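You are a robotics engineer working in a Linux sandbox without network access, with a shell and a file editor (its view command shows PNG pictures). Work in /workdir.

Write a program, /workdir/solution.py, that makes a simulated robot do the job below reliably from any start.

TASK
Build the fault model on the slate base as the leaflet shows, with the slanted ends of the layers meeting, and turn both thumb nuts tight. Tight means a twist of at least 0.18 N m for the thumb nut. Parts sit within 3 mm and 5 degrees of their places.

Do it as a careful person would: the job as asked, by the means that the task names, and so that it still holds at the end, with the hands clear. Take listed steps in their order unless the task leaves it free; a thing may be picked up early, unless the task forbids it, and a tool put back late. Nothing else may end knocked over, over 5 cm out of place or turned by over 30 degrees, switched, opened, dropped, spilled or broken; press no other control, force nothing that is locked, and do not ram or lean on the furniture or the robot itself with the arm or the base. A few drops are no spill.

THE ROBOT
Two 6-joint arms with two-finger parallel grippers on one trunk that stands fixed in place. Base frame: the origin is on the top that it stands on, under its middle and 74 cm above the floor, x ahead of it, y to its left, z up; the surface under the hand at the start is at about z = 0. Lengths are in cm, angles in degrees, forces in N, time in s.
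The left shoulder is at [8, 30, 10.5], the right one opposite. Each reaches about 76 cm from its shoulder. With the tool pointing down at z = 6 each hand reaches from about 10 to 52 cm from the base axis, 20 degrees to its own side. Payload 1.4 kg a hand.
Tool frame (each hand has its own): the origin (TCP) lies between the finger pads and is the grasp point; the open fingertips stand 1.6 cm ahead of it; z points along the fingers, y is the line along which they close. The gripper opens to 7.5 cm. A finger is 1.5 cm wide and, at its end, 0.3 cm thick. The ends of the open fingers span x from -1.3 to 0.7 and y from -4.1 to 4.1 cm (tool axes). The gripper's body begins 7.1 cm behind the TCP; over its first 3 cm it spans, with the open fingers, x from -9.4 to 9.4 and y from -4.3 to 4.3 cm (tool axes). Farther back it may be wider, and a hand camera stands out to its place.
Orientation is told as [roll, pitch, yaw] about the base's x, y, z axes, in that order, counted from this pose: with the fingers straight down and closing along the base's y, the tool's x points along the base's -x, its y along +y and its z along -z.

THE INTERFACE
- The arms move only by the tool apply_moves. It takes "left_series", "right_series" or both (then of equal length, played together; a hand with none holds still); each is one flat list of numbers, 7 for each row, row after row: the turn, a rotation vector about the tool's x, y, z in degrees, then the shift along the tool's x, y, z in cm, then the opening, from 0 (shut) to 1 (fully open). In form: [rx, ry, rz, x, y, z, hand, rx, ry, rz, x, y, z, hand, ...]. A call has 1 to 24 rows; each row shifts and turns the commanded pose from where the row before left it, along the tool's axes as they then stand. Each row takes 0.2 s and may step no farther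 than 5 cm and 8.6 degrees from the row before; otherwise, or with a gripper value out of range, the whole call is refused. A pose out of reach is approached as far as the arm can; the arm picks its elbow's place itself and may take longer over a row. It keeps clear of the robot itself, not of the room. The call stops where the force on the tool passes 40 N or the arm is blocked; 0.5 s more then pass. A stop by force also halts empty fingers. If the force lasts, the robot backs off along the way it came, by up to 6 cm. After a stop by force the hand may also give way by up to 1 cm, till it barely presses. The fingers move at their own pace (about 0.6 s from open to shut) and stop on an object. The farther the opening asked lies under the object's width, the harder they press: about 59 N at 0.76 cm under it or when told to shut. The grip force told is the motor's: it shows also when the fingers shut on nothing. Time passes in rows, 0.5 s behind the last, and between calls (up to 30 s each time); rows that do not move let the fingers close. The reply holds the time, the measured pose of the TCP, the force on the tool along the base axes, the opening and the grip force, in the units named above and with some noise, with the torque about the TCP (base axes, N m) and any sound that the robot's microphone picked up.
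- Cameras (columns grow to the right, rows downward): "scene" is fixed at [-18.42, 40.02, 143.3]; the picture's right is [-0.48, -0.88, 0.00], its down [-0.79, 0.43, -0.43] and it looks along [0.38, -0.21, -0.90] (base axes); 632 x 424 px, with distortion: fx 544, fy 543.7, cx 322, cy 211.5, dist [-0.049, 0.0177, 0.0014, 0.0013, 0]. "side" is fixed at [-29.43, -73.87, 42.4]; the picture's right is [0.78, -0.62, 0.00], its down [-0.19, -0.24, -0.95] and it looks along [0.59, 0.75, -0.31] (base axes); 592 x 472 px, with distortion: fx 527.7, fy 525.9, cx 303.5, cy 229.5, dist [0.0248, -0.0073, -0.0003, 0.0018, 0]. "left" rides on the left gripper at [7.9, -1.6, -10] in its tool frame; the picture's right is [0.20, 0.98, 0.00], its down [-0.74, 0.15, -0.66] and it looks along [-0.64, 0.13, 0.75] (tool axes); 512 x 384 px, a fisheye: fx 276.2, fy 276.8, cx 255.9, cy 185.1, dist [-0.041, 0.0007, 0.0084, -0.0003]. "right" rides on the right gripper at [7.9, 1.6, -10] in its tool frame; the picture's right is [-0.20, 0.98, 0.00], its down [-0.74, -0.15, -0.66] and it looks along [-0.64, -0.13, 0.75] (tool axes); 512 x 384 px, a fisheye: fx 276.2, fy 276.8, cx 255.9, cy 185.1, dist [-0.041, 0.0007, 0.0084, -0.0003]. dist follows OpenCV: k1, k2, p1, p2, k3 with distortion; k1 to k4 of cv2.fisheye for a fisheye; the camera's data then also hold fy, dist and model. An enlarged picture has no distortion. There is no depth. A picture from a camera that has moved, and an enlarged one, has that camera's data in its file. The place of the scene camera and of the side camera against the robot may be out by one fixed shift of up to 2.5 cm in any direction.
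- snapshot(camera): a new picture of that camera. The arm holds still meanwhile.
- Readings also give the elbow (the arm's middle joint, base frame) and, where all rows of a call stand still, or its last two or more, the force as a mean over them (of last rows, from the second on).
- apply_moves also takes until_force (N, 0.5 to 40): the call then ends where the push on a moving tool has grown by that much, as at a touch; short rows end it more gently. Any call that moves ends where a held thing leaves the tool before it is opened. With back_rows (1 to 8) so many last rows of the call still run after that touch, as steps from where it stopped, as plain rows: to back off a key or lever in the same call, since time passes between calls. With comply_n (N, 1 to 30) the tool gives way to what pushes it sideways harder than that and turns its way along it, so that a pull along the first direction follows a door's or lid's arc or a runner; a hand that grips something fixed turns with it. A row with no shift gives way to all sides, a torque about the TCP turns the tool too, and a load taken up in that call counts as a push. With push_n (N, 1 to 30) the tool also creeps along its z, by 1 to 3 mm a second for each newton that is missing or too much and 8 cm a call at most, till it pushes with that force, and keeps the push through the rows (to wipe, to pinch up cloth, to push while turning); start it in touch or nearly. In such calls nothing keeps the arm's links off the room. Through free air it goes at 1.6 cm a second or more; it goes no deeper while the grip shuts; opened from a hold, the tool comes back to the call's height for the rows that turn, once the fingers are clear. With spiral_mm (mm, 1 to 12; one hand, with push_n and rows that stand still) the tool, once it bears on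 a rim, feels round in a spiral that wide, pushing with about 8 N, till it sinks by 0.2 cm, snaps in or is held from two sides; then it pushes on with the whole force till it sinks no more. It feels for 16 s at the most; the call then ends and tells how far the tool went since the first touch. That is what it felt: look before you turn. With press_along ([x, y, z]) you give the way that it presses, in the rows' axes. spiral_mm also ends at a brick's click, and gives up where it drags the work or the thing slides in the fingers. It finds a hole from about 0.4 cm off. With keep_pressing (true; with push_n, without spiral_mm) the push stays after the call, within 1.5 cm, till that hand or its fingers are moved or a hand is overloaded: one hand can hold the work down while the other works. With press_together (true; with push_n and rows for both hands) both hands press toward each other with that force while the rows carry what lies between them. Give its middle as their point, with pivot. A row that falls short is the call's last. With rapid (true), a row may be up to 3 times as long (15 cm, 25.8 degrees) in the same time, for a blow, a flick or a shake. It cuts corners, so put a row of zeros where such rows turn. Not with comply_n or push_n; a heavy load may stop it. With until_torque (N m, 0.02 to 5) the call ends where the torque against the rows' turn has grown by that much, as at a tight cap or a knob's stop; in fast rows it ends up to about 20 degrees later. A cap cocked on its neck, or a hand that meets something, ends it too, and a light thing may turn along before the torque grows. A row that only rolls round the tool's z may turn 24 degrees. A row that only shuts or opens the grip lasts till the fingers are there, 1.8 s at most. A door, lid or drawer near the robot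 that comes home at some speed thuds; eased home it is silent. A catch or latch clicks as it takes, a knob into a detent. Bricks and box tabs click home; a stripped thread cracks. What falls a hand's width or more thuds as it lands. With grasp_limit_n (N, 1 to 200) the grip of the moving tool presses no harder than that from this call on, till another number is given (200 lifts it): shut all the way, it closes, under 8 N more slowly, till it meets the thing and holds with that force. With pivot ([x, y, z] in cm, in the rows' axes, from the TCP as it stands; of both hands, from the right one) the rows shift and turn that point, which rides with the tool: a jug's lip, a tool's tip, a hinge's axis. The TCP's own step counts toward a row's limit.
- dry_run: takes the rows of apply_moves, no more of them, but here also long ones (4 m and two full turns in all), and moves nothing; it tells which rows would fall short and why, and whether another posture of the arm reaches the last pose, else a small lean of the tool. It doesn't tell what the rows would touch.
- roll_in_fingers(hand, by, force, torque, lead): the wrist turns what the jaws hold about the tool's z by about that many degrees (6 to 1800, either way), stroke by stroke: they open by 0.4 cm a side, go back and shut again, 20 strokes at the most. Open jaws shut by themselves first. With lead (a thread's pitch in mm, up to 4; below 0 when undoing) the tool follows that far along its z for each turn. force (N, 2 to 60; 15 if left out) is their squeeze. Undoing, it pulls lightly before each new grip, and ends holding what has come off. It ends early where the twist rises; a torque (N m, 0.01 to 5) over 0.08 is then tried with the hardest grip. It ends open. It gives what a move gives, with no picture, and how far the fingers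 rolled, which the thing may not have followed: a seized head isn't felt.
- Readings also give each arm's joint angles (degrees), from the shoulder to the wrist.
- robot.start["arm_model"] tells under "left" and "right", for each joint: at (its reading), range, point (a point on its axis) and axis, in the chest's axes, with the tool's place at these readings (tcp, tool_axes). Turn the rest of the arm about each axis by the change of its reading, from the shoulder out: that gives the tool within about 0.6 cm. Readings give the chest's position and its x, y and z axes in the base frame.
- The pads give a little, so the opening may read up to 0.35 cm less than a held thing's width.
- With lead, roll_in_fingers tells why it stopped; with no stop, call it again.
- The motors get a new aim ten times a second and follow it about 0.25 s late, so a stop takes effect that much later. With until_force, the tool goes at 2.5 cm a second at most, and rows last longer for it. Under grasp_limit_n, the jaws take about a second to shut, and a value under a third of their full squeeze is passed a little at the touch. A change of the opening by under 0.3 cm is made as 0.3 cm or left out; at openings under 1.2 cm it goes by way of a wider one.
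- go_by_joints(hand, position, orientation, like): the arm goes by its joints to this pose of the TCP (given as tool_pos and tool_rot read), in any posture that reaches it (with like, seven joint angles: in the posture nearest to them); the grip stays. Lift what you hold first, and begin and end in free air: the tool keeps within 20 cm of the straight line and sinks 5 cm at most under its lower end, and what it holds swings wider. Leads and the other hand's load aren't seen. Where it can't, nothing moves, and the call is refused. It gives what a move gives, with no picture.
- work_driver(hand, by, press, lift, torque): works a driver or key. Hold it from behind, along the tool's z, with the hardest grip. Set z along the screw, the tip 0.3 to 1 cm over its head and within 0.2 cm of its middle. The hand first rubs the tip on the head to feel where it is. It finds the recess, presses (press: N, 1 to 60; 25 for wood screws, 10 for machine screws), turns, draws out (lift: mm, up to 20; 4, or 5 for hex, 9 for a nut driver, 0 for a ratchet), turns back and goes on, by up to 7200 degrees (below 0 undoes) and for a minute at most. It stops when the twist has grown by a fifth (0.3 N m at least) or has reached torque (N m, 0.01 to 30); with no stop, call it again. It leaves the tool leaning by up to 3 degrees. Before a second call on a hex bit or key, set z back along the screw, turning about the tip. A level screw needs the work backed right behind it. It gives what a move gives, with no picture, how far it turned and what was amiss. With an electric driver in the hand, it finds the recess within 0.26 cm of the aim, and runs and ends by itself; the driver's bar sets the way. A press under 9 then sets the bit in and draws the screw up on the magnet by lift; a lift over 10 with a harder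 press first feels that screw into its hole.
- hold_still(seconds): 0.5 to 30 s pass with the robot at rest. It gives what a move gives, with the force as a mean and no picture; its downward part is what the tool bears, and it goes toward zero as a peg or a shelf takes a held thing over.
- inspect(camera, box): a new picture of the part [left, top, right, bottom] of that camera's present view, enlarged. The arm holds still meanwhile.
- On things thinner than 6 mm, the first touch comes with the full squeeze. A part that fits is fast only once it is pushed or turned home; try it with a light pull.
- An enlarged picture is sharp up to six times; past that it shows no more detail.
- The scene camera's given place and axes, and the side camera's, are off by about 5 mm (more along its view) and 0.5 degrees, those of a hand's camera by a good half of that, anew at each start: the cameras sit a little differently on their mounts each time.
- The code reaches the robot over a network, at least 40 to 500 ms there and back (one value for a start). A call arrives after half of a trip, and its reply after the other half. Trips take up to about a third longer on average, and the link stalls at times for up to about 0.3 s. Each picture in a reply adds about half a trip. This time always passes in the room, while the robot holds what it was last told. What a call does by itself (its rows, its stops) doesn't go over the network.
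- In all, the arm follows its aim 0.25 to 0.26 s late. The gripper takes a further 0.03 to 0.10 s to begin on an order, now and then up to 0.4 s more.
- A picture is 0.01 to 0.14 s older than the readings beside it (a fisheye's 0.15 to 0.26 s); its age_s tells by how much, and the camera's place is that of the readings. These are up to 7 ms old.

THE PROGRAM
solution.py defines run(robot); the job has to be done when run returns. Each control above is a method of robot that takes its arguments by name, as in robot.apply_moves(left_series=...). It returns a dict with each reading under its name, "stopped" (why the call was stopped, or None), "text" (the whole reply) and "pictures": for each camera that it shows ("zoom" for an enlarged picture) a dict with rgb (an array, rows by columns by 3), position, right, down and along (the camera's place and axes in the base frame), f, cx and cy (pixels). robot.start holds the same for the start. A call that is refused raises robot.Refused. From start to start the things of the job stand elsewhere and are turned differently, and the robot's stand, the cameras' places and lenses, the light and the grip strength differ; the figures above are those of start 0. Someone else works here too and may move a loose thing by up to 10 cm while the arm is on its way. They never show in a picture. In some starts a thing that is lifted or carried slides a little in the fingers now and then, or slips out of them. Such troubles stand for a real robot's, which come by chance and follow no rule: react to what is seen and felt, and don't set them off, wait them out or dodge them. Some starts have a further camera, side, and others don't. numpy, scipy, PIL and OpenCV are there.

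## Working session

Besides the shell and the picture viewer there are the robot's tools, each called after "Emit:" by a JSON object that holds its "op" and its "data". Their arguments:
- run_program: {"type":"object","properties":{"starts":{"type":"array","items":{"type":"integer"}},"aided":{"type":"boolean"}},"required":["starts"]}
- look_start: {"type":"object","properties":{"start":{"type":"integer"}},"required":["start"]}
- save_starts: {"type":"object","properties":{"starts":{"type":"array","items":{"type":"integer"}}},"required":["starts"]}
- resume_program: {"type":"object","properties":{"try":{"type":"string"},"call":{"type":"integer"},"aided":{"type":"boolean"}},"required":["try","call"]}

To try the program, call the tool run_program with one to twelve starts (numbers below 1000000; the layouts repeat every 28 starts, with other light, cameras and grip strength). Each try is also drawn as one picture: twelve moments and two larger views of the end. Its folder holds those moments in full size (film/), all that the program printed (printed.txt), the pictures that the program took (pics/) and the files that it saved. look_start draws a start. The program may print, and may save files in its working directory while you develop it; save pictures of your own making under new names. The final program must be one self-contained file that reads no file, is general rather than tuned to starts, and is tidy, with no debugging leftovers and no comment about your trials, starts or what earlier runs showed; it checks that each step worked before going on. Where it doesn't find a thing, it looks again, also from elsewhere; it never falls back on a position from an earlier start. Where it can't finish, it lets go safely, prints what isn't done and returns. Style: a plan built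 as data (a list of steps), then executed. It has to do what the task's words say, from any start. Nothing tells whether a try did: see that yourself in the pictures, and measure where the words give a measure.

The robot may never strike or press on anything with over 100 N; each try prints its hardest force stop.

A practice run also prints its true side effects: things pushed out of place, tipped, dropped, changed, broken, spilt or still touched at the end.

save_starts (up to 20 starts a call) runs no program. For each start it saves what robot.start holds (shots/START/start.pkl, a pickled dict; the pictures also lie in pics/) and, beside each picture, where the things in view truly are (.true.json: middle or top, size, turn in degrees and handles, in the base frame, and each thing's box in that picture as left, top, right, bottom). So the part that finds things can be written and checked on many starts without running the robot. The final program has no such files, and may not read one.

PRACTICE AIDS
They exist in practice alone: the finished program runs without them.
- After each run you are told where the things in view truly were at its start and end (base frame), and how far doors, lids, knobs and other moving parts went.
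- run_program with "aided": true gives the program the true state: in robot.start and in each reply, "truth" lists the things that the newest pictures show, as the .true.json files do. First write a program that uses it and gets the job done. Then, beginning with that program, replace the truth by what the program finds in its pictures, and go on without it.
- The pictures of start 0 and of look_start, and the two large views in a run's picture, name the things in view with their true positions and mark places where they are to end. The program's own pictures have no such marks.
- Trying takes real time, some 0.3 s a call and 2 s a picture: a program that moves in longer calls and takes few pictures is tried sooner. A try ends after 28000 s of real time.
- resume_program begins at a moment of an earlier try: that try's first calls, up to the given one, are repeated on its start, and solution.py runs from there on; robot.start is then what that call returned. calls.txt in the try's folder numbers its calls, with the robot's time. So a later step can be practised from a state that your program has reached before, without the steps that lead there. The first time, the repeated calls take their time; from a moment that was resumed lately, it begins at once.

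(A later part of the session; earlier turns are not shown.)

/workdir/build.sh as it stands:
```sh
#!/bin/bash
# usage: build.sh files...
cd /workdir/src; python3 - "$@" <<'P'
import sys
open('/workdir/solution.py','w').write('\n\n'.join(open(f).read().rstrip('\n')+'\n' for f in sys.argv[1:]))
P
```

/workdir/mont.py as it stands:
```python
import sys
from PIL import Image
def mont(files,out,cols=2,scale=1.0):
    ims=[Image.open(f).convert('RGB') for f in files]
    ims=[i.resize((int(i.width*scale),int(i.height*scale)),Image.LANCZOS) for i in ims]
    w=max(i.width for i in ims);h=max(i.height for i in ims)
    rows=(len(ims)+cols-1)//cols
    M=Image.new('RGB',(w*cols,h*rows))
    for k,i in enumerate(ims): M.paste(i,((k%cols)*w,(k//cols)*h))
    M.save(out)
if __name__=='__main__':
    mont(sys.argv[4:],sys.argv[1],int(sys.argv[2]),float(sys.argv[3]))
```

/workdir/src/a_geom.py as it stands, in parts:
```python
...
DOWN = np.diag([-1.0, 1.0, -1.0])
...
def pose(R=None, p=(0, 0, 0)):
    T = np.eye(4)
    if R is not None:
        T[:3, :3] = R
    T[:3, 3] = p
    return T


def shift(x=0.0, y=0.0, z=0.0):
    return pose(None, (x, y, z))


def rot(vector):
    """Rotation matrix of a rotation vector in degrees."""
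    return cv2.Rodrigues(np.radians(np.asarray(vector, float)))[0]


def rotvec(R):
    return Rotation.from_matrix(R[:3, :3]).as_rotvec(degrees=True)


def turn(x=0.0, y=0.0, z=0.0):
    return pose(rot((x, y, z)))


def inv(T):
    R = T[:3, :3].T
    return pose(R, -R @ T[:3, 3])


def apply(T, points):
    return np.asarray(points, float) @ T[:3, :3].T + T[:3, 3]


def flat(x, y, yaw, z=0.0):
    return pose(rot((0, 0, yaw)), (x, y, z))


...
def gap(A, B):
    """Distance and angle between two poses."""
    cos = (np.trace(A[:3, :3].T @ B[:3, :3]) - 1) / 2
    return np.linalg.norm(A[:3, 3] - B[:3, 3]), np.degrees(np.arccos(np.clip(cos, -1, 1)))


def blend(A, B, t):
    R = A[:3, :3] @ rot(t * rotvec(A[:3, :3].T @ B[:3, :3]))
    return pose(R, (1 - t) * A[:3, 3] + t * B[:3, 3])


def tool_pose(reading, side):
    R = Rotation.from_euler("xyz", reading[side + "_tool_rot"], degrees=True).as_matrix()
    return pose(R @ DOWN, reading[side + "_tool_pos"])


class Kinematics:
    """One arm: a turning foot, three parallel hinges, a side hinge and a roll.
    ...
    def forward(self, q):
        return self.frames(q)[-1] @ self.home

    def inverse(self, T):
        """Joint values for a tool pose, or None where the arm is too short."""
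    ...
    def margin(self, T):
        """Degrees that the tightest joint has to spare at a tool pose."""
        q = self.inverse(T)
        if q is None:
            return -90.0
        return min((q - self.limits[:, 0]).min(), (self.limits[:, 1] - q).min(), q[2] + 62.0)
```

```bash
cd /workdir; cat $(ls -d runs/* | tail -1)/printed.txt
```

```text
zero t 0.8 pos [39.71 29.59 11.15] err [0. 0. 0.] [0. 0. 0.] dq [0. 0. 0. 0. 0. 0.] F [0.1, 0.2, 0.1] 
zero t 1.6 pos [39.71 29.59 11.15] err [0. 0. 0.] [0. 0. 0.] dq [0. 0. 0. 0. 0. 0.] F [-1.1, 0.2, -0.5] 
zero t 2.4 pos [39.71 29.59 11.15] err [0. 0. 0.] [0. 0. 0.] dq [0. 0. 0. 0. 0. 0.] F [-0.3, -0.2, -0.3] 
T0 t 3.6 pos [30.05 29.96 12.98] err [ 0.05 -0.04 -0.02] [-0.1  0.4 -0.1] dq [-0.04  0.47 -0.38  0.31 -0.1  -0.06] F [2.2, 0.0, 1.5] 
hold t 5.2 pos [30.03 29.97 12.98] err [ 0.03 -0.03 -0.02] [-0.1  0.5 -0.1] dq [-0.02  0.52 -0.41  0.39 -0.1  -0.08] F [1.4, -0.7, -0.7] 
zero t 6.0 pos [30.03 29.97 12.98] err [ 0.03 -0.03 -0.02] [-0.1  0.5 -0.1] dq [-0.02  0.52 -0.41  0.39 -0.1  -0.08] F [1.5, -0.3, 0.9] 
zero t 6.8 pos [30.03 29.97 12.98] err [ 0.03 -0.03 -0.02] [-0.1  0.5 -0.1] dq [-0.02  0.52 -0.41  0.39 -0.1  -0.08] F [0.2, 0.2, 0.3] 
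zero t 7.6 pos [30.03 29.97 12.98] err [ 0.03 -0.03 -0.02] [-0.1  0.5 -0.1] dq [-0.02  0.52 -0.41  0.39 -0.1  -0.08] F [1.3, -0.6, 0.5] 
step 0 1 t 8.4 pos [30.04 29.97 12.97] err [-0.06 -0.03 -0.03] [-0.1  0.5 -0.1] dq [-0.02  0.32 -0.18  0.36 -0.1  -0.08] F [0.0, -0.3, 0.4] 
step 0 1 t 9.2 pos [30.07 29.95 12.96] err [-0.13 -0.05 -0.04] [-0.1  0.4 -0.1] dq [-0.06  0.08  0.08  0.24 -0.1  -0.04] F [-1.2, 0.0, -0.9] 
step 0 1 t 10.0 pos [30.1  29.88 12.93] err [-0.2  -0.12 -0.07] [-0.1  0.4 -0.3] dq [-0.23 -0.07  0.31  0.17 -0.1  -0.07] F [-1.6, 0.5, -1.5] 
step 0 1 t 10.8 pos [30.14 29.93 12.95] err [-0.26 -0.07 -0.05] [-0.1  0.4 -0.2] dq [-0.11 -0.2   0.4   0.2  -0.1  -0.09] F [-1.0, 0.3, -1.1] 
step 0 1 t 11.6 pos [30.26 29.92 12.96] err [-0.24 -0.08 -0.04] [-0.1  0.3 -0.2] dq [-0.13 -0.25  0.41  0.14 -0.1  -0.07] F [-0.6, 0.2, -0.4] 
step 0 1 t 12.4 pos [30.4  29.9  12.96] err [-0.2  -0.1  -0.04] [-0.1  0.3 -0.2] dq [-0.17 -0.16  0.32  0.14 -0.1  -0.03] F [-1.6, 0.1, -0.7] 
step 0 -1 t 13.2 pos [30.39 29.91 12.98] err [-0.11 -0.09 -0.02] [-0.1  0.3 -0.2] dq [-0.15  0.03  0.06  0.2  -0.1  -0.05] F [-0.4, -0.3, 0.2] 
step 0 -1 t 14.0 pos [30.39 29.92 12.98] err [-0.01 -0.08 -0.02] [-0.1  0.2 -0.2] dq [-0.13  0.16 -0.09  0.13 -0.1  -0.07] F [0.2, -0.6, 0.5] 
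step 0 -1 t 14.8 pos [30.35 29.94 12.98] err [ 0.05 -0.06 -0.02] [-0.1  0.3 -0.2] dq [-0.09  0.38 -0.31  0.23 -0.1  -0.11] F [0.9, -0.8, 0.9] 
step 0 -1 t 15.6 pos [30.22 29.94 12.98] err [ 0.02 -0.06 -0.02] [-0.1  0.3 -0.2] dq [-0.09  0.32 -0.24  0.22 -0.1  -0.11] F [0.6, -0.4, 0.0] 
step 0 -1 t 16.4 pos [30.11 29.92 12.96] err [ 0.01 -0.08 -0.04] [-0.1  0.3 -0.2] dq [-0.13  0.29 -0.17  0.17 -0.1  -0.07] F [1.2, -0.3, 0.5] 
step 0 -1 t 17.2 pos [30.04 29.95 12.96] err [ 0.04 -0.05 -0.04] [-0.1  0.3 -0.2] dq [-0.07  0.36 -0.23  0.17 -0.1  -0.13] F [1.5, -0.1, 0.3] 
step 0 -1 t 18.1 pos [29.94 29.92 12.9 ] err [ 0.04 -0.08 -0.1 ] [-0.1  0.3 -0.2] dq [-0.13  0.36 -0.1   0.04 -0.1  -0.07] F [0.5, 0.5, 0.7] 
step 0 -1 t 18.9 pos [29.89 29.9  12.89] err [ 0.09 -0.1  -0.11] [-0.1  0.3 -0.2] dq [-0.18  0.47 -0.19  0.02 -0.1  -0.02] F [0.7, 0.0, 1.0] 
step 1 1 t 19.6 pos [29.85 30.01 12.89] err [ 0.05 -0.09 -0.11] [-0.1  0.2 -0.1] dq [-0.14  0.29 -0.02 -0.07 -0.1   0.04] F [0.7, 0.0, 1.3] 
step 1 1 t 20.4 pos [29.87 30.06 12.88] err [ 0.07 -0.14 -0.12] [-0.1  0.2 -0.1] dq [-0.24  0.33 -0.04 -0.09 -0.1   0.14] F [0.4, -0.1, 0.4] 
step 1 1 t 21.3 pos [29.84 30.15 12.97] err [ 0.04 -0.15 -0.03] [-0.1  0.1 -0.1] dq [-0.26  0.18 -0.1   0.02 -0.1   0.16] F [0.7, -1.3, 0.2] 
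step 1 1 t 22.1 pos [29.82 30.23 12.95] err [ 0.02 -0.17 -0.05] [-0.1  0.1 -0.1] dq [-0.3   0.13 -0.   -0.02 -0.1   0.2 ] F [0.4, 0.2, 0.1] 
step 1 1 t 22.9 pos [29.82 30.36 12.94] err [ 0.02 -0.14 -0.06] [-0.1  0.1  0. ] dq [-0.23  0.13  0.02 -0.05 -0.1   0.23] F [1.5, -1.1, 0.0] 
step 1 1 t 23.7 pos [29.81 30.46 12.9 ] err [ 0.01 -0.14 -0.1 ] [-0.1  0.2 -0.1] dq [-0.24  0.2   0.06 -0.05 -0.1   0.14] F [-0.7, 0.2, -1.7] 
step 1 -1 t 24.5 pos [29.8  30.46 12.9 ] err [ 0.   -0.04 -0.1 ] [-0.1  0.2 -0.1] dq [-0.04  0.18  0.07 -0.05 -0.1  -0.06] F [0.7, 0.3, 0.8] 
step 1 -1 t 25.3 pos [29.8  30.41 12.9 ] err [ 0.    0.01 -0.1 ] [-0.1  0.2 -0.1] dq [ 0.06  0.18  0.07 -0.05 -0.1  -0.16] F [0.1, 0.8, 0.2] 
step 1 -1 t 26.1 pos [29.8  30.37 12.9 ] err [ 0.    0.07 -0.1 ] [-0.1  0.2 -0.2] dq [ 0.17  0.18  0.07 -0.05 -0.1  -0.37] F [0.2, -0.6, -0.3] 
step 1 -1 t 26.9 pos [29.8  30.26 12.9 ] err [ 0.    0.06 -0.1 ] [-0.1  0.2 -0.1] dq [ 0.16  0.18  0.07 -0.05 -0.1  -0.26] F [0.5, 1.1, 0.3] 
step 1 -1 t 27.7 pos [29.81 30.18 12.9 ] err [ 0.01  0.08 -0.1 ] [-0.1  0.1 -0.1] dq [ 0.21  0.11  0.13 -0.14 -0.1  -0.31] F [-0.2, -0.9, 0.2] 
step 1 -1 t 28.5 pos [29.79 30.05 12.9 ] err [-0.01  0.05 -0.1 ] [-0.1  0.2 -0.1] dq [ 0.14  0.16  0.1  -0.06 -0.1  -0.24] F [-0.5, -0.5, -0.7] 
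step 1 -1 t 29.3 pos [29.82 29.97 12.89] err [ 0.02  0.07 -0.11] [-0.1  0.1 -0.2] dq [ 0.17  0.13  0.13 -0.16 -0.1  -0.37] F [0.7, 0.4, -0.2] 
step 1 -1 t 30.1 pos [29.81 29.81 12.9 ] err [ 0.01  0.01 -0.1 ] [-0.1  0.2 -0.2] dq [ 0.05  0.2   0.05 -0.05 -0.1  -0.25] F [1.2, 0.4, 0.3] 
step 2 1 t 30.9 pos [29.77 29.82 12.91] err [-0.03  0.02 -0.19] [-0.1  0.3 -0.2] dq [ 0.07  0.21  0.27 -0.18 -0.1  -0.27] F [-0.9, 1.4, -1.1] 
step 2 1 t 31.7 pos [29.77 29.82 12.91] err [-0.03  0.02 -0.29] [-0.1  0.3 -0.2] dq [ 0.07  0.2   0.5  -0.4  -0.1  -0.27] F [-0.4, -0.2, -0.9] 
step 2 1 t 32.5 pos [29.72 29.82 12.98] err [-0.08  0.02 -0.32] [-0.1  0.3 -0.2] dq [ 0.07  0.09  0.68 -0.48 -0.1  -0.27] F [-0.2, 0.3, 0.1] 
step 2 1 t 33.3 pos [29.74 29.77 13.17] err [-0.06 -0.03 -0.23] [-0.1  0.3 -0.2] dq [-0.03  0.13  0.44 -0.27 -0.1  -0.17] F [-2.8, 0.6, -1.8] 
step 2 1 t 34.1 pos [29.71 29.8  13.22] err [-0.09  0.   -0.28] [-0.1  0.3 -0.2] dq [ 0.03  0.07  0.62 -0.39 -0.1  -0.23] F [1.0, 0.7, -1.2] 
step 2 1 t 34.9 pos [29.74 29.81 13.38] err [-0.06  0.01 -0.22] [-0.1  0.3 -0.2] dq [ 0.05  0.13  0.42 -0.25 -0.1  -0.25] F [-0.5, 0.7, -1.9] 
step 2 -1 t 35.7 pos [29.76 29.81 13.38] err [-0.04  0.01 -0.12] [-0.1  0.2 -0.2] dq [ 0.05  0.09  0.22 -0.1  -0.1  -0.25] F [0.7, 0.4, 0.1] 
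step 2 -1 t 36.5 pos [29.79 29.81 13.37] err [-0.01  0.01 -0.03] [-0.1  0.2 -0.2] dq [ 0.05  0.16 -0.06  0.1  -0.1  -0.25] F [0.4, 1.3, 0.3] 
step 2 -1 t 37.3 pos [29.84 29.8  13.28] err [ 0.04  0.   -0.02] [-0.1  0.1 -0.2] dq [ 0.03  0.18 -0.12  0.04 -0.1  -0.23] F [1.0, 0.7, 1.3] 
step 2 -1 t 38.1 pos [29.84 29.8  13.23] err [0.04 0.   0.03] [-0.1  0.1 -0.2] dq [ 0.03  0.18 -0.24  0.16 -0.1  -0.23] F [0.5, 0.0, 0.6] 
step 2 -1 t 38.9 pos [29.84 29.79 13.19] err [ 0.04 -0.01  0.09] [-0.1  0.1 -0.2] dq [ 0.01  0.18 -0.37  0.29 -0.1  -0.21] F [0.5, -0.2, 0.7] 
step 2 -1 t 39.7 pos [29.87 29.79 13.14] err [ 0.07 -0.01  0.14] [-0.1  0.  -0.2] dq [ 0.01  0.15 -0.48  0.32 -0.1  -0.21] F [0.9, -0.8, -0.5] 
step 2 -1 t 40.5 pos [29.89 29.81 13.02] err [0.09 0.01 0.12] [-0.1  0.  -0.2] dq [ 0.05  0.2  -0.48  0.28 -0.1  -0.25] F [-0.2, 0.3, 0.7] 
step 2 -1 t 41.3 pos [29.89 29.81 12.91] err [0.09 0.01 0.11] [-0.1  0.  -0.2] dq [ 0.05  0.2  -0.45  0.26 -0.1  -0.25] F [0.3, 1.0, 0.4] 
T1 t 43.9 pos [30.06 25.14 11.93] err [ 0.06  0.14 -0.07] [-0.06  0.17  0.62] dq [ 0.38  0.17  0.03 -0.13 -0.03  0.26] F [0.7, -0.7, 0.2] 
hold t 45.5 pos [30.05 25.1  11.93] err [ 0.05  0.1  -0.07] [0.03 0.2  0.52] dq [ 0.22  0.2  -0.01 -0.1   0.07  0.31] F [0.9, -0.8, 0.4] 
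T0 t 48.1 pos [29.98 29.8  12.93] err [-0.02 -0.2  -0.07] [-0.4  0.  -0.3] dq [-0.22 -0.04  0.2  -0.16 -0.4  -0.08] F [-2.5, 0.0, -1.9] 
T1 t 50.7 pos [30.1  25.18 12.03] err [0.1  0.18 0.03] [0.09 0.32 0.77] dq [ 0.38  0.37 -0.39  0.2   0.14  0.41] F [1.5, -0.4, -0.2] 
T0 t 53.5 pos [29.91 29.9  13.02] err [-0.09 -0.1   0.02] [-0.3 -0.2 -0.5] dq [-0.1  -0.38  0.31 -0.13 -0.3  -0.4 ] F [1.0, -0.5, 0.9] 
time_s: 53.5
left_tool_pos: [29.91, 29.9, 13.02]
left_tool_rot: [-0.3, -0.2, -0.5]
left_force: [1.0, -0.5, 0.9]
left_wrist_torque: [-0.05, 0.01, -0.07]
left_opening: 7.5
left_gripper_force: 0.0
left_joint angles: [0.1, 2.2, 0.0, 101.1, 76.5, 89.7, -0.4]
left_elbow: [9.0, 29.99, 36.89]
right_tool_pos: [39.66, -29.61, 12.13]
right_tool_rot: [0.3, 1.5, 0.1]
right_force: [-0.2, -0.4, -0.5]
right_wrist_torque: [0.03, 0.02, 0.01]
right_opening: 7.5
right_gripper_force: 0.1
right_joint angles: [0.5, 25.9, 0.0, 73.8, 81.9, 89.7, 0.4]
right_elbow: [19.48, -29.9, 34.21]
left joints allow a turn about the tool's z of: [120.0, -120.0]
chest position: [0.01, -0.02, 10.52]
chest axes: [[1.0, 0.0, 0.0], [0.0, 1.0, 0.0], [0.0, 0.0, 1.0]]
```

```bash
cd /workdir; cat > src/b_cam.py <<'E'
# ---------------------------------------------------------------- cameras


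class View:
    """A picture with its lens; T is the camera's pose (x right, y down, z along)."""

    def __init__(self, picture):
        self.rgb = np.ascontiguousarray(picture["rgb"])
        self.height, self.width = self.rgb.shape[:2]
        u, _, v = np.linalg.svd(np.array([picture["right"], picture["down"], picture["along"]], float).T)
        self.T = pose(u @ v, picture["position"])
        self.f = np.array([picture["f"], picture.get("fy", picture["f"])], float)
        self.centre = np.array([picture["cx"], picture["cy"]], float)
        self.model = picture.get("model")
        self.dist = np.array(picture["dist"], float) if self.model else None

    def pixels(self, local):
        """Pixels of points that are given in the camera's own frame."""
        local = np.asarray(local, float)
        xy, z = local[..., :2], local[..., 2:]
        if self.model == "fisheye":
            r = np.maximum(np.linalg.norm(xy, axis=-1, keepdims=True), 1e-9)
            a = np.arctan2(r, z)
            k, a2 = self.dist, a * a
            xy = xy / r * a * (1 + a2 * (k[0] + a2 * (k[1] + a2 * (k[2] + a2 * k[3]))))
        else:
            xy = xy / np.maximum(z, 1e-3)
            if self.model:
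                k1, k2, p1, p2, k3 = self.dist
                x, y = xy[..., 0], xy[..., 1]
                r2 = x * x + y * y
                gain = 1 + r2 * (k1 + r2 * (k2 + r2 * k3))
                xy = np.stack([x * gain + 2 * p1 * x * y + p2 * (r2 + 2 * x * x),
                               y * gain + p1 * (r2 + 2 * y * y) + 2 * p2 * x * y], -1)
        return xy * self.f + self.centre

    def project(self, points):
        return self.pixels(apply(inv(self.T), points))

    def rays(self, pixels):
        """Unit directions, in the camera's own frame, of pixels."""
        pixels = np.asarray(pixels, float).reshape(-1, 2)
        xy = (pixels - self.centre) / self.f
        if self.model == "fisheye":
            r = np.maximum(np.linalg.norm(xy, axis=1, keepdims=True), 1e-9)
            a, k = r.copy(), self.dist
            for _ in range(8):
                a2 = a * a
                a = r / (1 + a2 * (k[0] + a2 * (k[1] + a2 * (k[2] + a2 * k[3]))))
            return np.hstack([xy / r * np.sin(a), np.cos(a)])
        if self.model:
            xy = cv2.undistortPoints(xy[:, None], np.eye(3), self.dist)[:, 0]
        out = np.hstack([xy, np.ones((len(xy), 1))])
        return out / np.linalg.norm(out, axis=1, keepdims=True)

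    def on_plane(self, pixels, z=0.0):
        rays = self.rays(pixels) @ self.T[:3, :3].T
        return self.T[:3, 3] + rays * ((z - self.T[2, 3]) / rays[:, 2:])
E
cat > src/x_base.py <<'E'
import pickle, json
np.set_printoptions(precision=2,suppress=True,linewidth=170)
LOG=open('log.txt','w')
def log(*a): print(*a,file=LOG,flush=True)
class XArm:
    def __init__(s,robot,side):
        s.robot=robot;s.side=side;r=robot.start
        s.K=Kinematics(r['arm_model'][side],np.array(r['chest position']))
        s.cmd=tool_pose(r,side); s.grip=1.0; s.r=r
    def rows(s,path):
        out=[];P=s.cmd
        for Q in path:
            D=inv(P)@Q; out.append([float(v) for v in list(rotvec(D))+list(D[:3,3])+[s.grip]]); P=Q
        return out
    def play(s,path,**kw):
        for i in range(0,len(path),24):
            ch=path[i:i+24]
            s.r=s.robot.apply_moves(**{s.side+'_series':sum(s.rows(ch),[])},**kw); s.cmd=ch[-1]
            if s.r['stopped']: log('STOP',s.r['stopped']); break
            if 'out of reach' in s.r['text']: log([l for l in s.r['text'].split('\n') if 'reach' in l])
        s.T=tool_pose(s.r,s.side)
        return s.r
    def line(s,T,step=4.0,ang=8.0,**kw):
        d,a=gap(s.cmd,T); n=max(1,int(np.ceil(max(d/step,a/ang))))
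        return s.play([blend(s.cmd,T,k/n) for k in range(1,n+1)],**kw)
    def joint(s,T):
        q0,q1=s.K.inverse(s.cmd),s.K.inverse(T)
        assert s.K.margin(T)>0,(s.K.margin(T),q1)
        n=1
        while True:
            path=[s.K.forward(q0+(q1-q0)*k/n) for k in range(1,n+1)]
            g=np.array([gap(a,b) for a,b in zip([s.cmd]+path,path)])
            if g[:,0].max()<4.5 and g[:,1].max()<8.3: break
            n+=1
        return s.play(path)
def zoom_at(robot,cam,view,p,half):
    c=view.project(np.array(p,float)); 
    w=half; h=half*view.height/view.width
    b=[max(0,c[0]-w),max(0,c[1]-h),min(view.width,c[0]+w),min(view.height,c[1]+h)]
    return robot.inspect(camera=cam,box=[int(v) for v in b])
E
cat > src/x_exp2.py <<'E'
def run(robot):
    L,R=XArm(robot,'left'),XArm(robot,'right')
    sc=View(robot.start['pictures']['scene'])
    # left tool horizontal, pointing +x, closing vertical
    T=pose(DOWN,(48,20,30))@turn(y=-90)@turn(z=90)
    log(T,L.K.inverse(T))
    L.joint(pose(DOWN,(40,30,22))@turn(y=-40))
    L.joint(T)
    zoom_at(robot,'scene',sc,(40,20,30),110)
    L.joint(T@turn(z=-90))
    zoom_at(robot,'scene',sc,(40,20,30),110)
    L.grip=0.6
    L.joint(T@turn(z=-180))
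    zoom_at(robot,'scene',sc,(40,20,30),110)
    L.joint(pose(DOWN,(40,30,22))@turn(y=-40))
    L.joint(pose(DOWN,(25,45,15))@turn(y=-10))
    B=[t for t in robot.start['truth'] if t['name']=='slate base'][0]
    B=flat(*B['centre'][:2],B['yaw'])
    zoom_at(robot,'scene',sc,B[:3,3],90)
    for x,z,b in ((9,20,35),(11,18,30),(14,12,20)):
        T=B@shift(x,0,z)@turn(z=180)@pose(DOWN)@turn(y=-b)
        R.joint(T)
        r=robot.snapshot(camera='right'); v=View(r['pictures']['right'])
        zoom_at(robot,'right',v,apply(B,(7,0,13)),70)
        zoom_at(robot,'right',v,apply(B,(7,0,4)),100)
    R.joint(pose(DOWN,(30,-35,15))@turn(y=-10))
    sd=View(robot.start['pictures']['side'])
    zoom_at(robot,'side',sd,apply(B,(0,0,7)),70)
E
./build.sh a_geom.py b_cam.py x_base.py x_exp2.py
```

```text
(no output)
```

Emit:
{"op": "run_program", "data": {"starts": [19], "aided": true}}

```text
start 19: the program ran to its end; ended at 26 s after 24 calls; force stops 0; side effects: none; picture: runs/006_start19/film.png
truly, at the start (base frame, cm): slate base middle [36.8, -3.1, 6.7], turned -85.0 degrees; pink layer middle [29.1, 20.2, 1.2], turned -94.0 degrees; red layer middle [18.9, -45.5, 0.8], turned -103.0 degrees; black layer middle [50.5, 29.8, 0.7], turned 99.0 degrees; blue layer middle [23.3, -32.1, 0.8], turned -163.0 degrees; cream layer middle [40.3, 48.1, 1.0], turned -48.0 degrees; green layer middle [42.7, -27.9, 0.7], turned 113.0 degrees; red layer middle [21.2, -5.8, 0.8], turned -76.0 degrees; black layer middle [52.1, 45.6, 0.7], turned -52.0 degrees; blue layer middle [57.0, -33.6, 0.8], turned -113.0 degrees; cream layer middle [18.2, 24.4, 1.0], turned -85.0 degrees; yellow layer middle [40.1, -41.2, 1.2], turned -75.0 degrees; green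 layer middle [41.8, 23.3, 0.7], turned -96.0 degrees; thumb nut middle [25.9, -14.8, 0.7], turned -174.0 degrees; thumb nut middle [49.3, 7.4, 0.7], turned -7.0 degrees; leaflet middle [63.7, -0.4, 13.3], turned -90.0 degrees
truly, at the end (base frame, cm): slate base middle [36.8, -3.1, 6.7], turned -85.0 degrees; pink layer middle [29.1, 20.2, 1.2], turned -94.0 degrees; red layer middle [18.9, -45.5, 0.8], turned -103.0 degrees; black layer middle [50.5, 29.8, 0.7], turned 99.0 degrees; blue layer middle [23.3, -32.1, 0.8], turned -163.0 degrees; cream layer middle [40.3, 48.1, 1.0], turned -48.0 degrees; green layer middle [42.7, -27.9, 0.7], turned 113.0 degrees; red layer middle [21.2, -5.8, 0.8], turned -76.0 degrees; black layer middle [52.1, 45.6, 0.7], turned -52.0 degrees; blue layer middle [57.0, -33.6, 0.8], turned -113.0 degrees; cream layer middle [18.2, 24.4, 1.0], turned -85.0 degrees; yellow layer middle [40.1, -41.2, 1.2], turned -75.0 degrees; green layer middle [41.8, 23.3, 0.7], turned -96.0 degrees; thumb nut middle [25.9, -14.8, 0.7], turned -174.0 degrees; thumb nut middle [49.3, 7.4, 0.7], turned -7.0 degrees; plaster spine middle [35.3, 79.4, 3.0], turned -91.0 degrees
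```

```bash
cd /workdir; D=$(ls -d runs/* | tail -1); ls $D $D/pics | tr '\n' ' '; cat $D/log.txt; python3 mont.py /tmp/a.png 2 1.3 $D/pics/*zoom.png
```

```text
runs/006_start19: calls.txt film film.png log.txt pics printed.txt solution.py  runs/006_start19/pics: 000_left.json 000_left.png 000_right.json 000_right.png 000_scene.json 000_scene.png 000_side.json 000_side.png 004_zoom.json 004_zoom.png 006_zoom.json 006_zoom.png 009_zoom.json 009_zoom.png 013_zoom.json 013_zoom.png 015_right.json 015_right.png 016_zoom.json 016_zoom.png 017_zoom.json 017_zoom.png 019_right.json 019_right.png 020_zoom.json 020_zoom.png 021_zoom.json 021_zoom.png 024_right.json 024_right.png 025_zoom.json 025_zoom.png 026_zoom.json 026_zoom.png 028_zoom.json 028_zoom.png [[-0.  0.  1. 48.]
 [ 1.  0.  0. 20.]
 [-0.  1. -0. 30.]
 [ 0.  0.  0.  1.]] [ -29.61   -9.98   38.67 -118.69   29.61  -90.  ]
```

```bash
cd /workdir; P=runs/006_start19/pics; python3 mont.py /tmp/a.png 3 1.0 $P/00[469]_zoom.png $P/013_zoom.png $P/028_zoom.png;  python3 mont.py /tmp/b.png 3 1.0 $P/01[5679]*.png $P/02[01456]*.png
```

```text
(no output)
```

View /tmp/a.png

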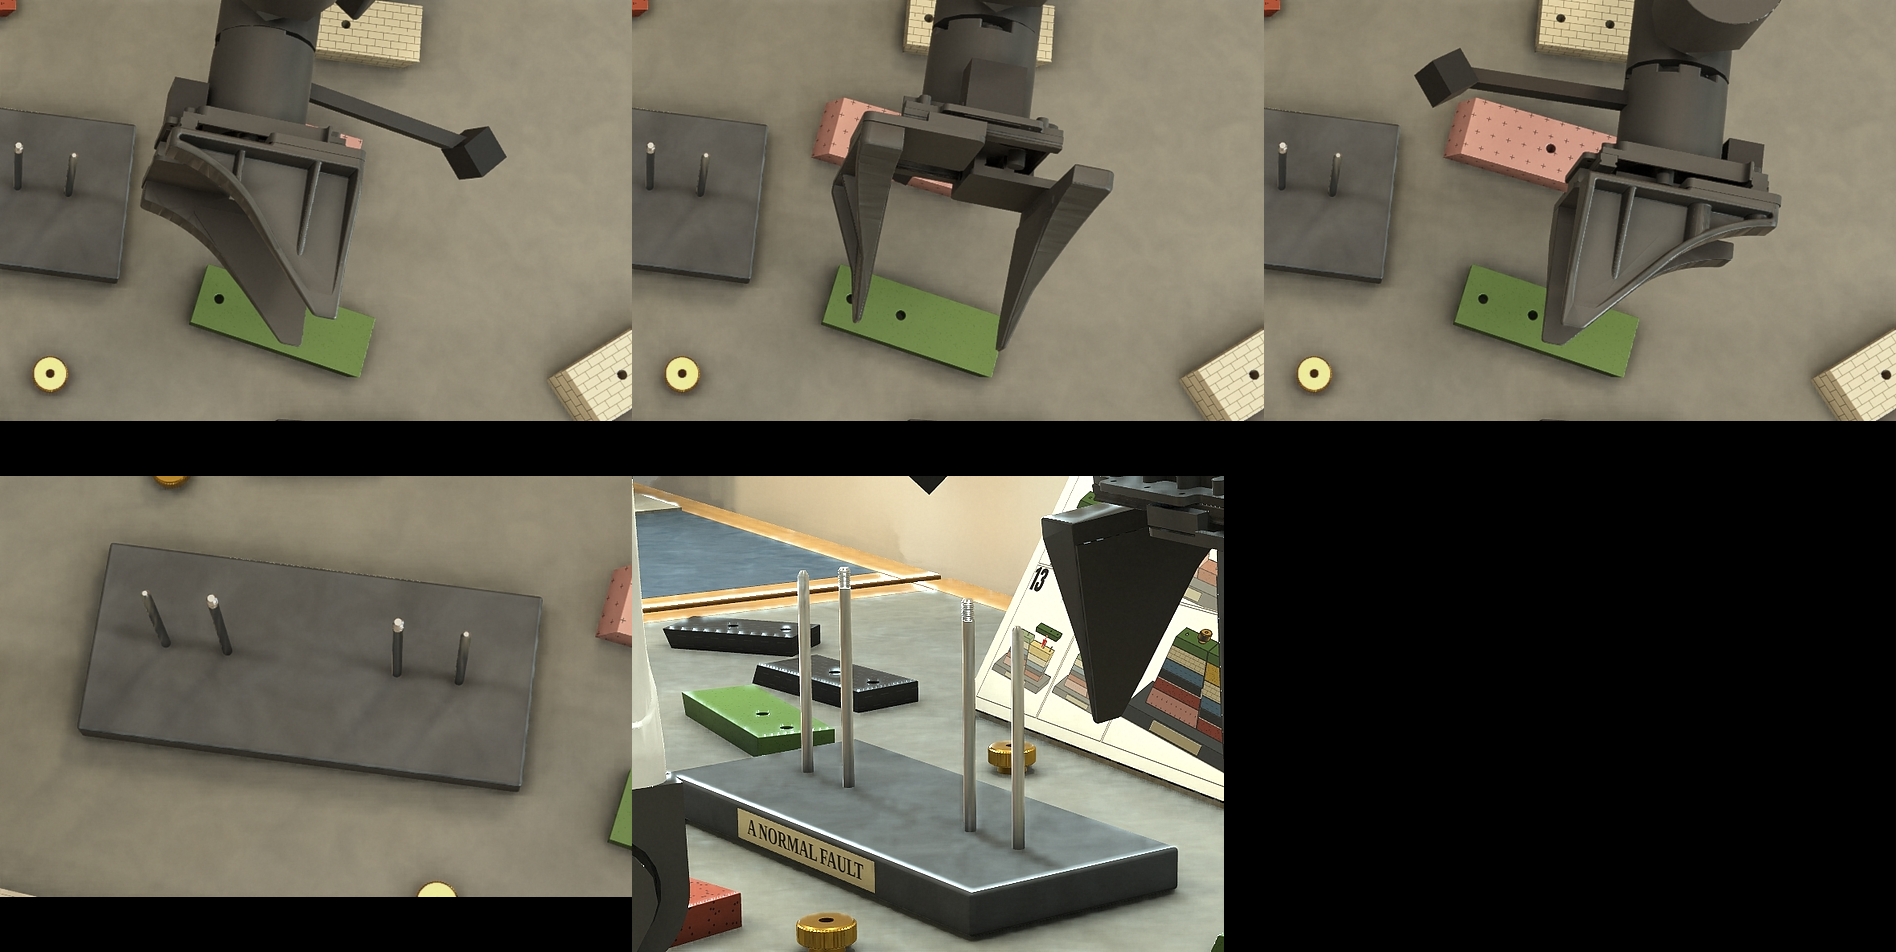

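View /tmp/b.png

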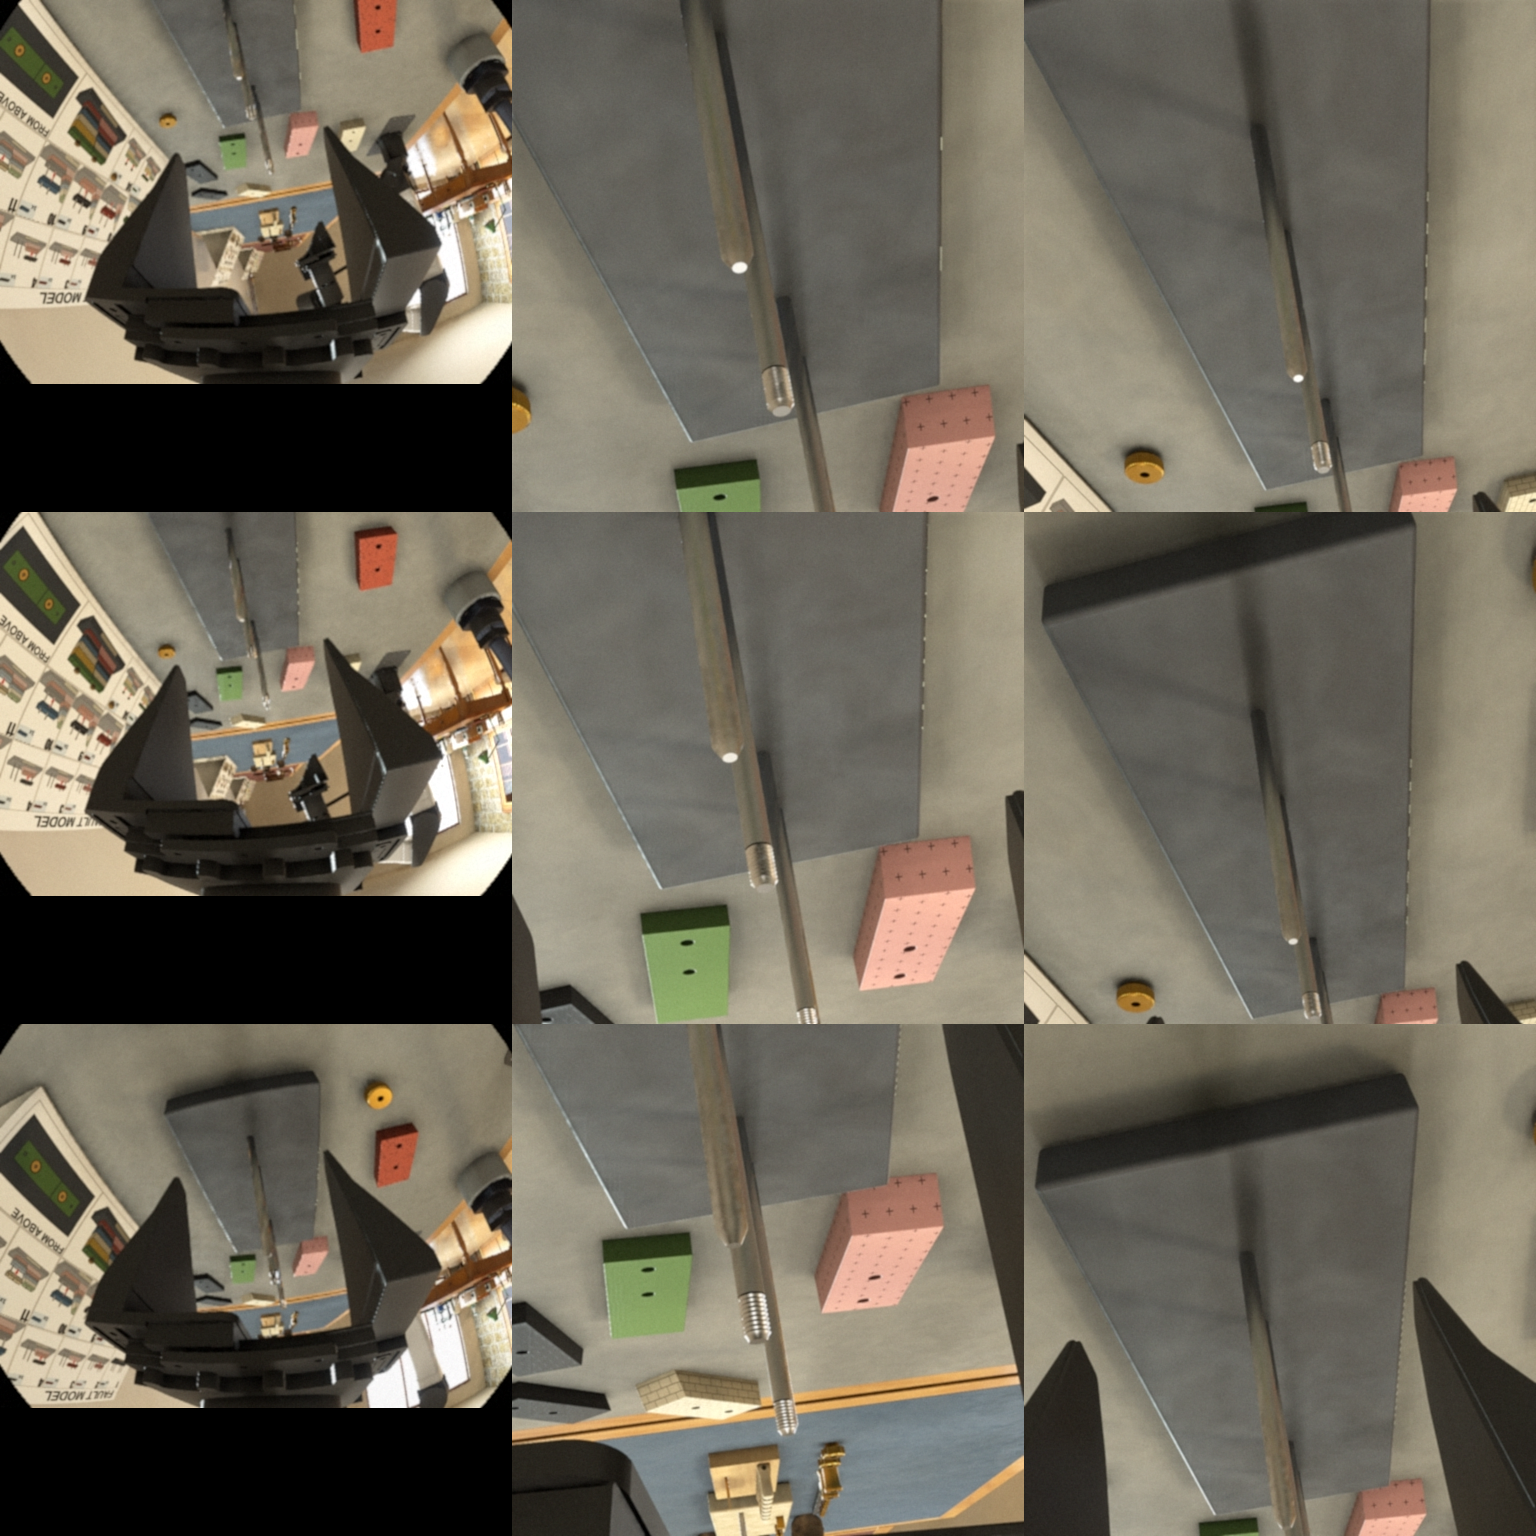

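```bash
cd /workdir; cat > dev.py <<'E'
import sys,json,glob,pickle,os
import numpy as np, cv2
from PIL import Image
np.set_printoptions(precision=2,suppress=True,linewidth=170)
def load_src(*files):
    g={}
    for f in files:
        exec(compile(open('/workdir/src/'+f).read(),f,'exec'),g)
    return g
def pic(path):
    path=path.replace('.png','').replace('.json','')
    p=json.load(open(path+'.json')); p['rgb']=np.array(Image.open(path+'.png').convert('RGB'))
    return p
def last(): return sorted(glob.glob('/workdir/runs/*'))[-1]
def crop(path,box,scale,out):
    im=Image.open(path).crop(box); im.resize((im.width*scale,im.height*scale),Image.BICUBIC).save(out)
def tile(ims,out,cols=2):
    w=max(i.shape[1] for i in ims);h=max(i.shape[0] for i in ims)
    M=np.zeros((h*((len(ims)+cols-1)//cols),w*cols,3),np.uint8)
    for k,i in enumerate(ims): M[(k//cols)*h:(k//cols)*h+i.shape[0],(k%cols)*w:(k%cols)*w+i.shape[1]]=i
    Image.fromarray(M).save(out)
E
cat > /tmp/m.py <<'E'
import sys; sys.path.insert(0,'/workdir')
from dev import *
globals().update(load_src('a_geom.py','b_cam.py'))
v=View(pic('/workdir/runs/006_start19/pics/028_zoom'))
# slate corners clicked in the side zoom (montage offset 632,476)
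o=np.array([632,476])
px=np.array([[971,893],[1177,848],[1177,887],[972,938],[670,777],[865,742]])-o
for H in (1.6,1.8,2.0):
  P=np.array([[13.5,-6,H],[13.5,6,H],[13.5,6,0],[13.5,-6,0],[-13.5,-6,H],[-13.5,6,H]])
  B=flat(36.8,-3.1,-85)
  f=lambda d:(v.project(apply(B@pose(rot(d[:3]),d[3:]),P))-px)[:4].ravel()
  r=least_squares(lambda d:np.r_[f(d),d[:3]/0.4,d[3:]/1.5],np.zeros(6)); print(H,r.x,r.fun)
  B=B@pose(rot(r.x[:3]),r.x[3:])
  for q in [(808,772),(849,787),(971,831),(1019,849),(803,571),(844,568),(967,600),(1018,627),(844,588),(967,621)]:
    ray=(inv(B)@v.T)[:3,:3]@v.rays(np.array(q)-o)[0]; c=(inv(B)@v.T)[:3,3]
    print(c-ray*c[1]/ray[1],end=' ')
  print()
E
python3 /tmp/m.py; python3 -c "
from dev import *
crop('runs/006_start19/pics/028_zoom.png',(300,100,440,320),5,'/tmp/c1.png')
crop('runs/006_start19/pics/028_zoom.png',(140,420,260,472),6,'/tmp/c2.png')
crop('runs/006_start19/pics/025_zoom.png',(180,170,320,390),5,'/tmp/c3.png')
"; python3 mont.py /tmp/a.png 3 0.8 /tmp/c1.png /tmp/c3.png /tmp/c2.png
```

```text
1.6 [-0.19 -0.23  0.45 -0.09 -1.46  0.7 ] [-0.15  5.15  0.73  2.96  0.38 -3.09 -0.87 -5.05 -0.49 -0.58  1.14 -0.06 -0.97  0.46]
[-8.56  0.    1.91] [-4.83  0.    1.89] [5.45 0.   1.84] [9.18 0.   1.8 ] [-8.61  0.   12.38] [-4.9   0.   13.05] [ 5.28  0.   12.97] [ 9.17  0.   12.3 ] [-4.94  0.   12.04] [ 5.27  0.   11.97] 
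1.8 [-0.11 -0.15  0.27 -0.51 -1.08  0.45] [ 0.03  3.07  0.53  1.01  0.15 -1.1  -0.65 -2.99 -0.27 -0.38  0.68 -0.34 -0.72  0.3 ]
[-8.77  0.    1.95] [-4.99  0.    1.94] [5.38 0.   1.93] [9.15 0.   1.89] [-8.81  0.   12.48] [-5.06  0.   13.17] [ 5.22  0.   13.11] [ 9.14  0.   12.45] [-5.1   0.   12.15] [ 5.21  0.   12.11] 
2.0 [ 0.   -0.05  0.05 -1.03 -0.62  0.16] [ 0.25  1.04  0.28 -0.9  -0.13  0.84 -0.37 -0.98  0.   -0.13  0.12 -0.69 -0.41  0.11]
[-9.03  0.    1.98] [-5.2   0.    1.98] [5.3  0.   2.01] [9.1  0.   1.98] [-9.05  0.   12.59] [-5.26  0.   13.29] [ 5.14  0.   13.26] [ 9.1   0.   12.61] [-5.29  0.   12.27] [ 5.13  0.   12.25] 
```

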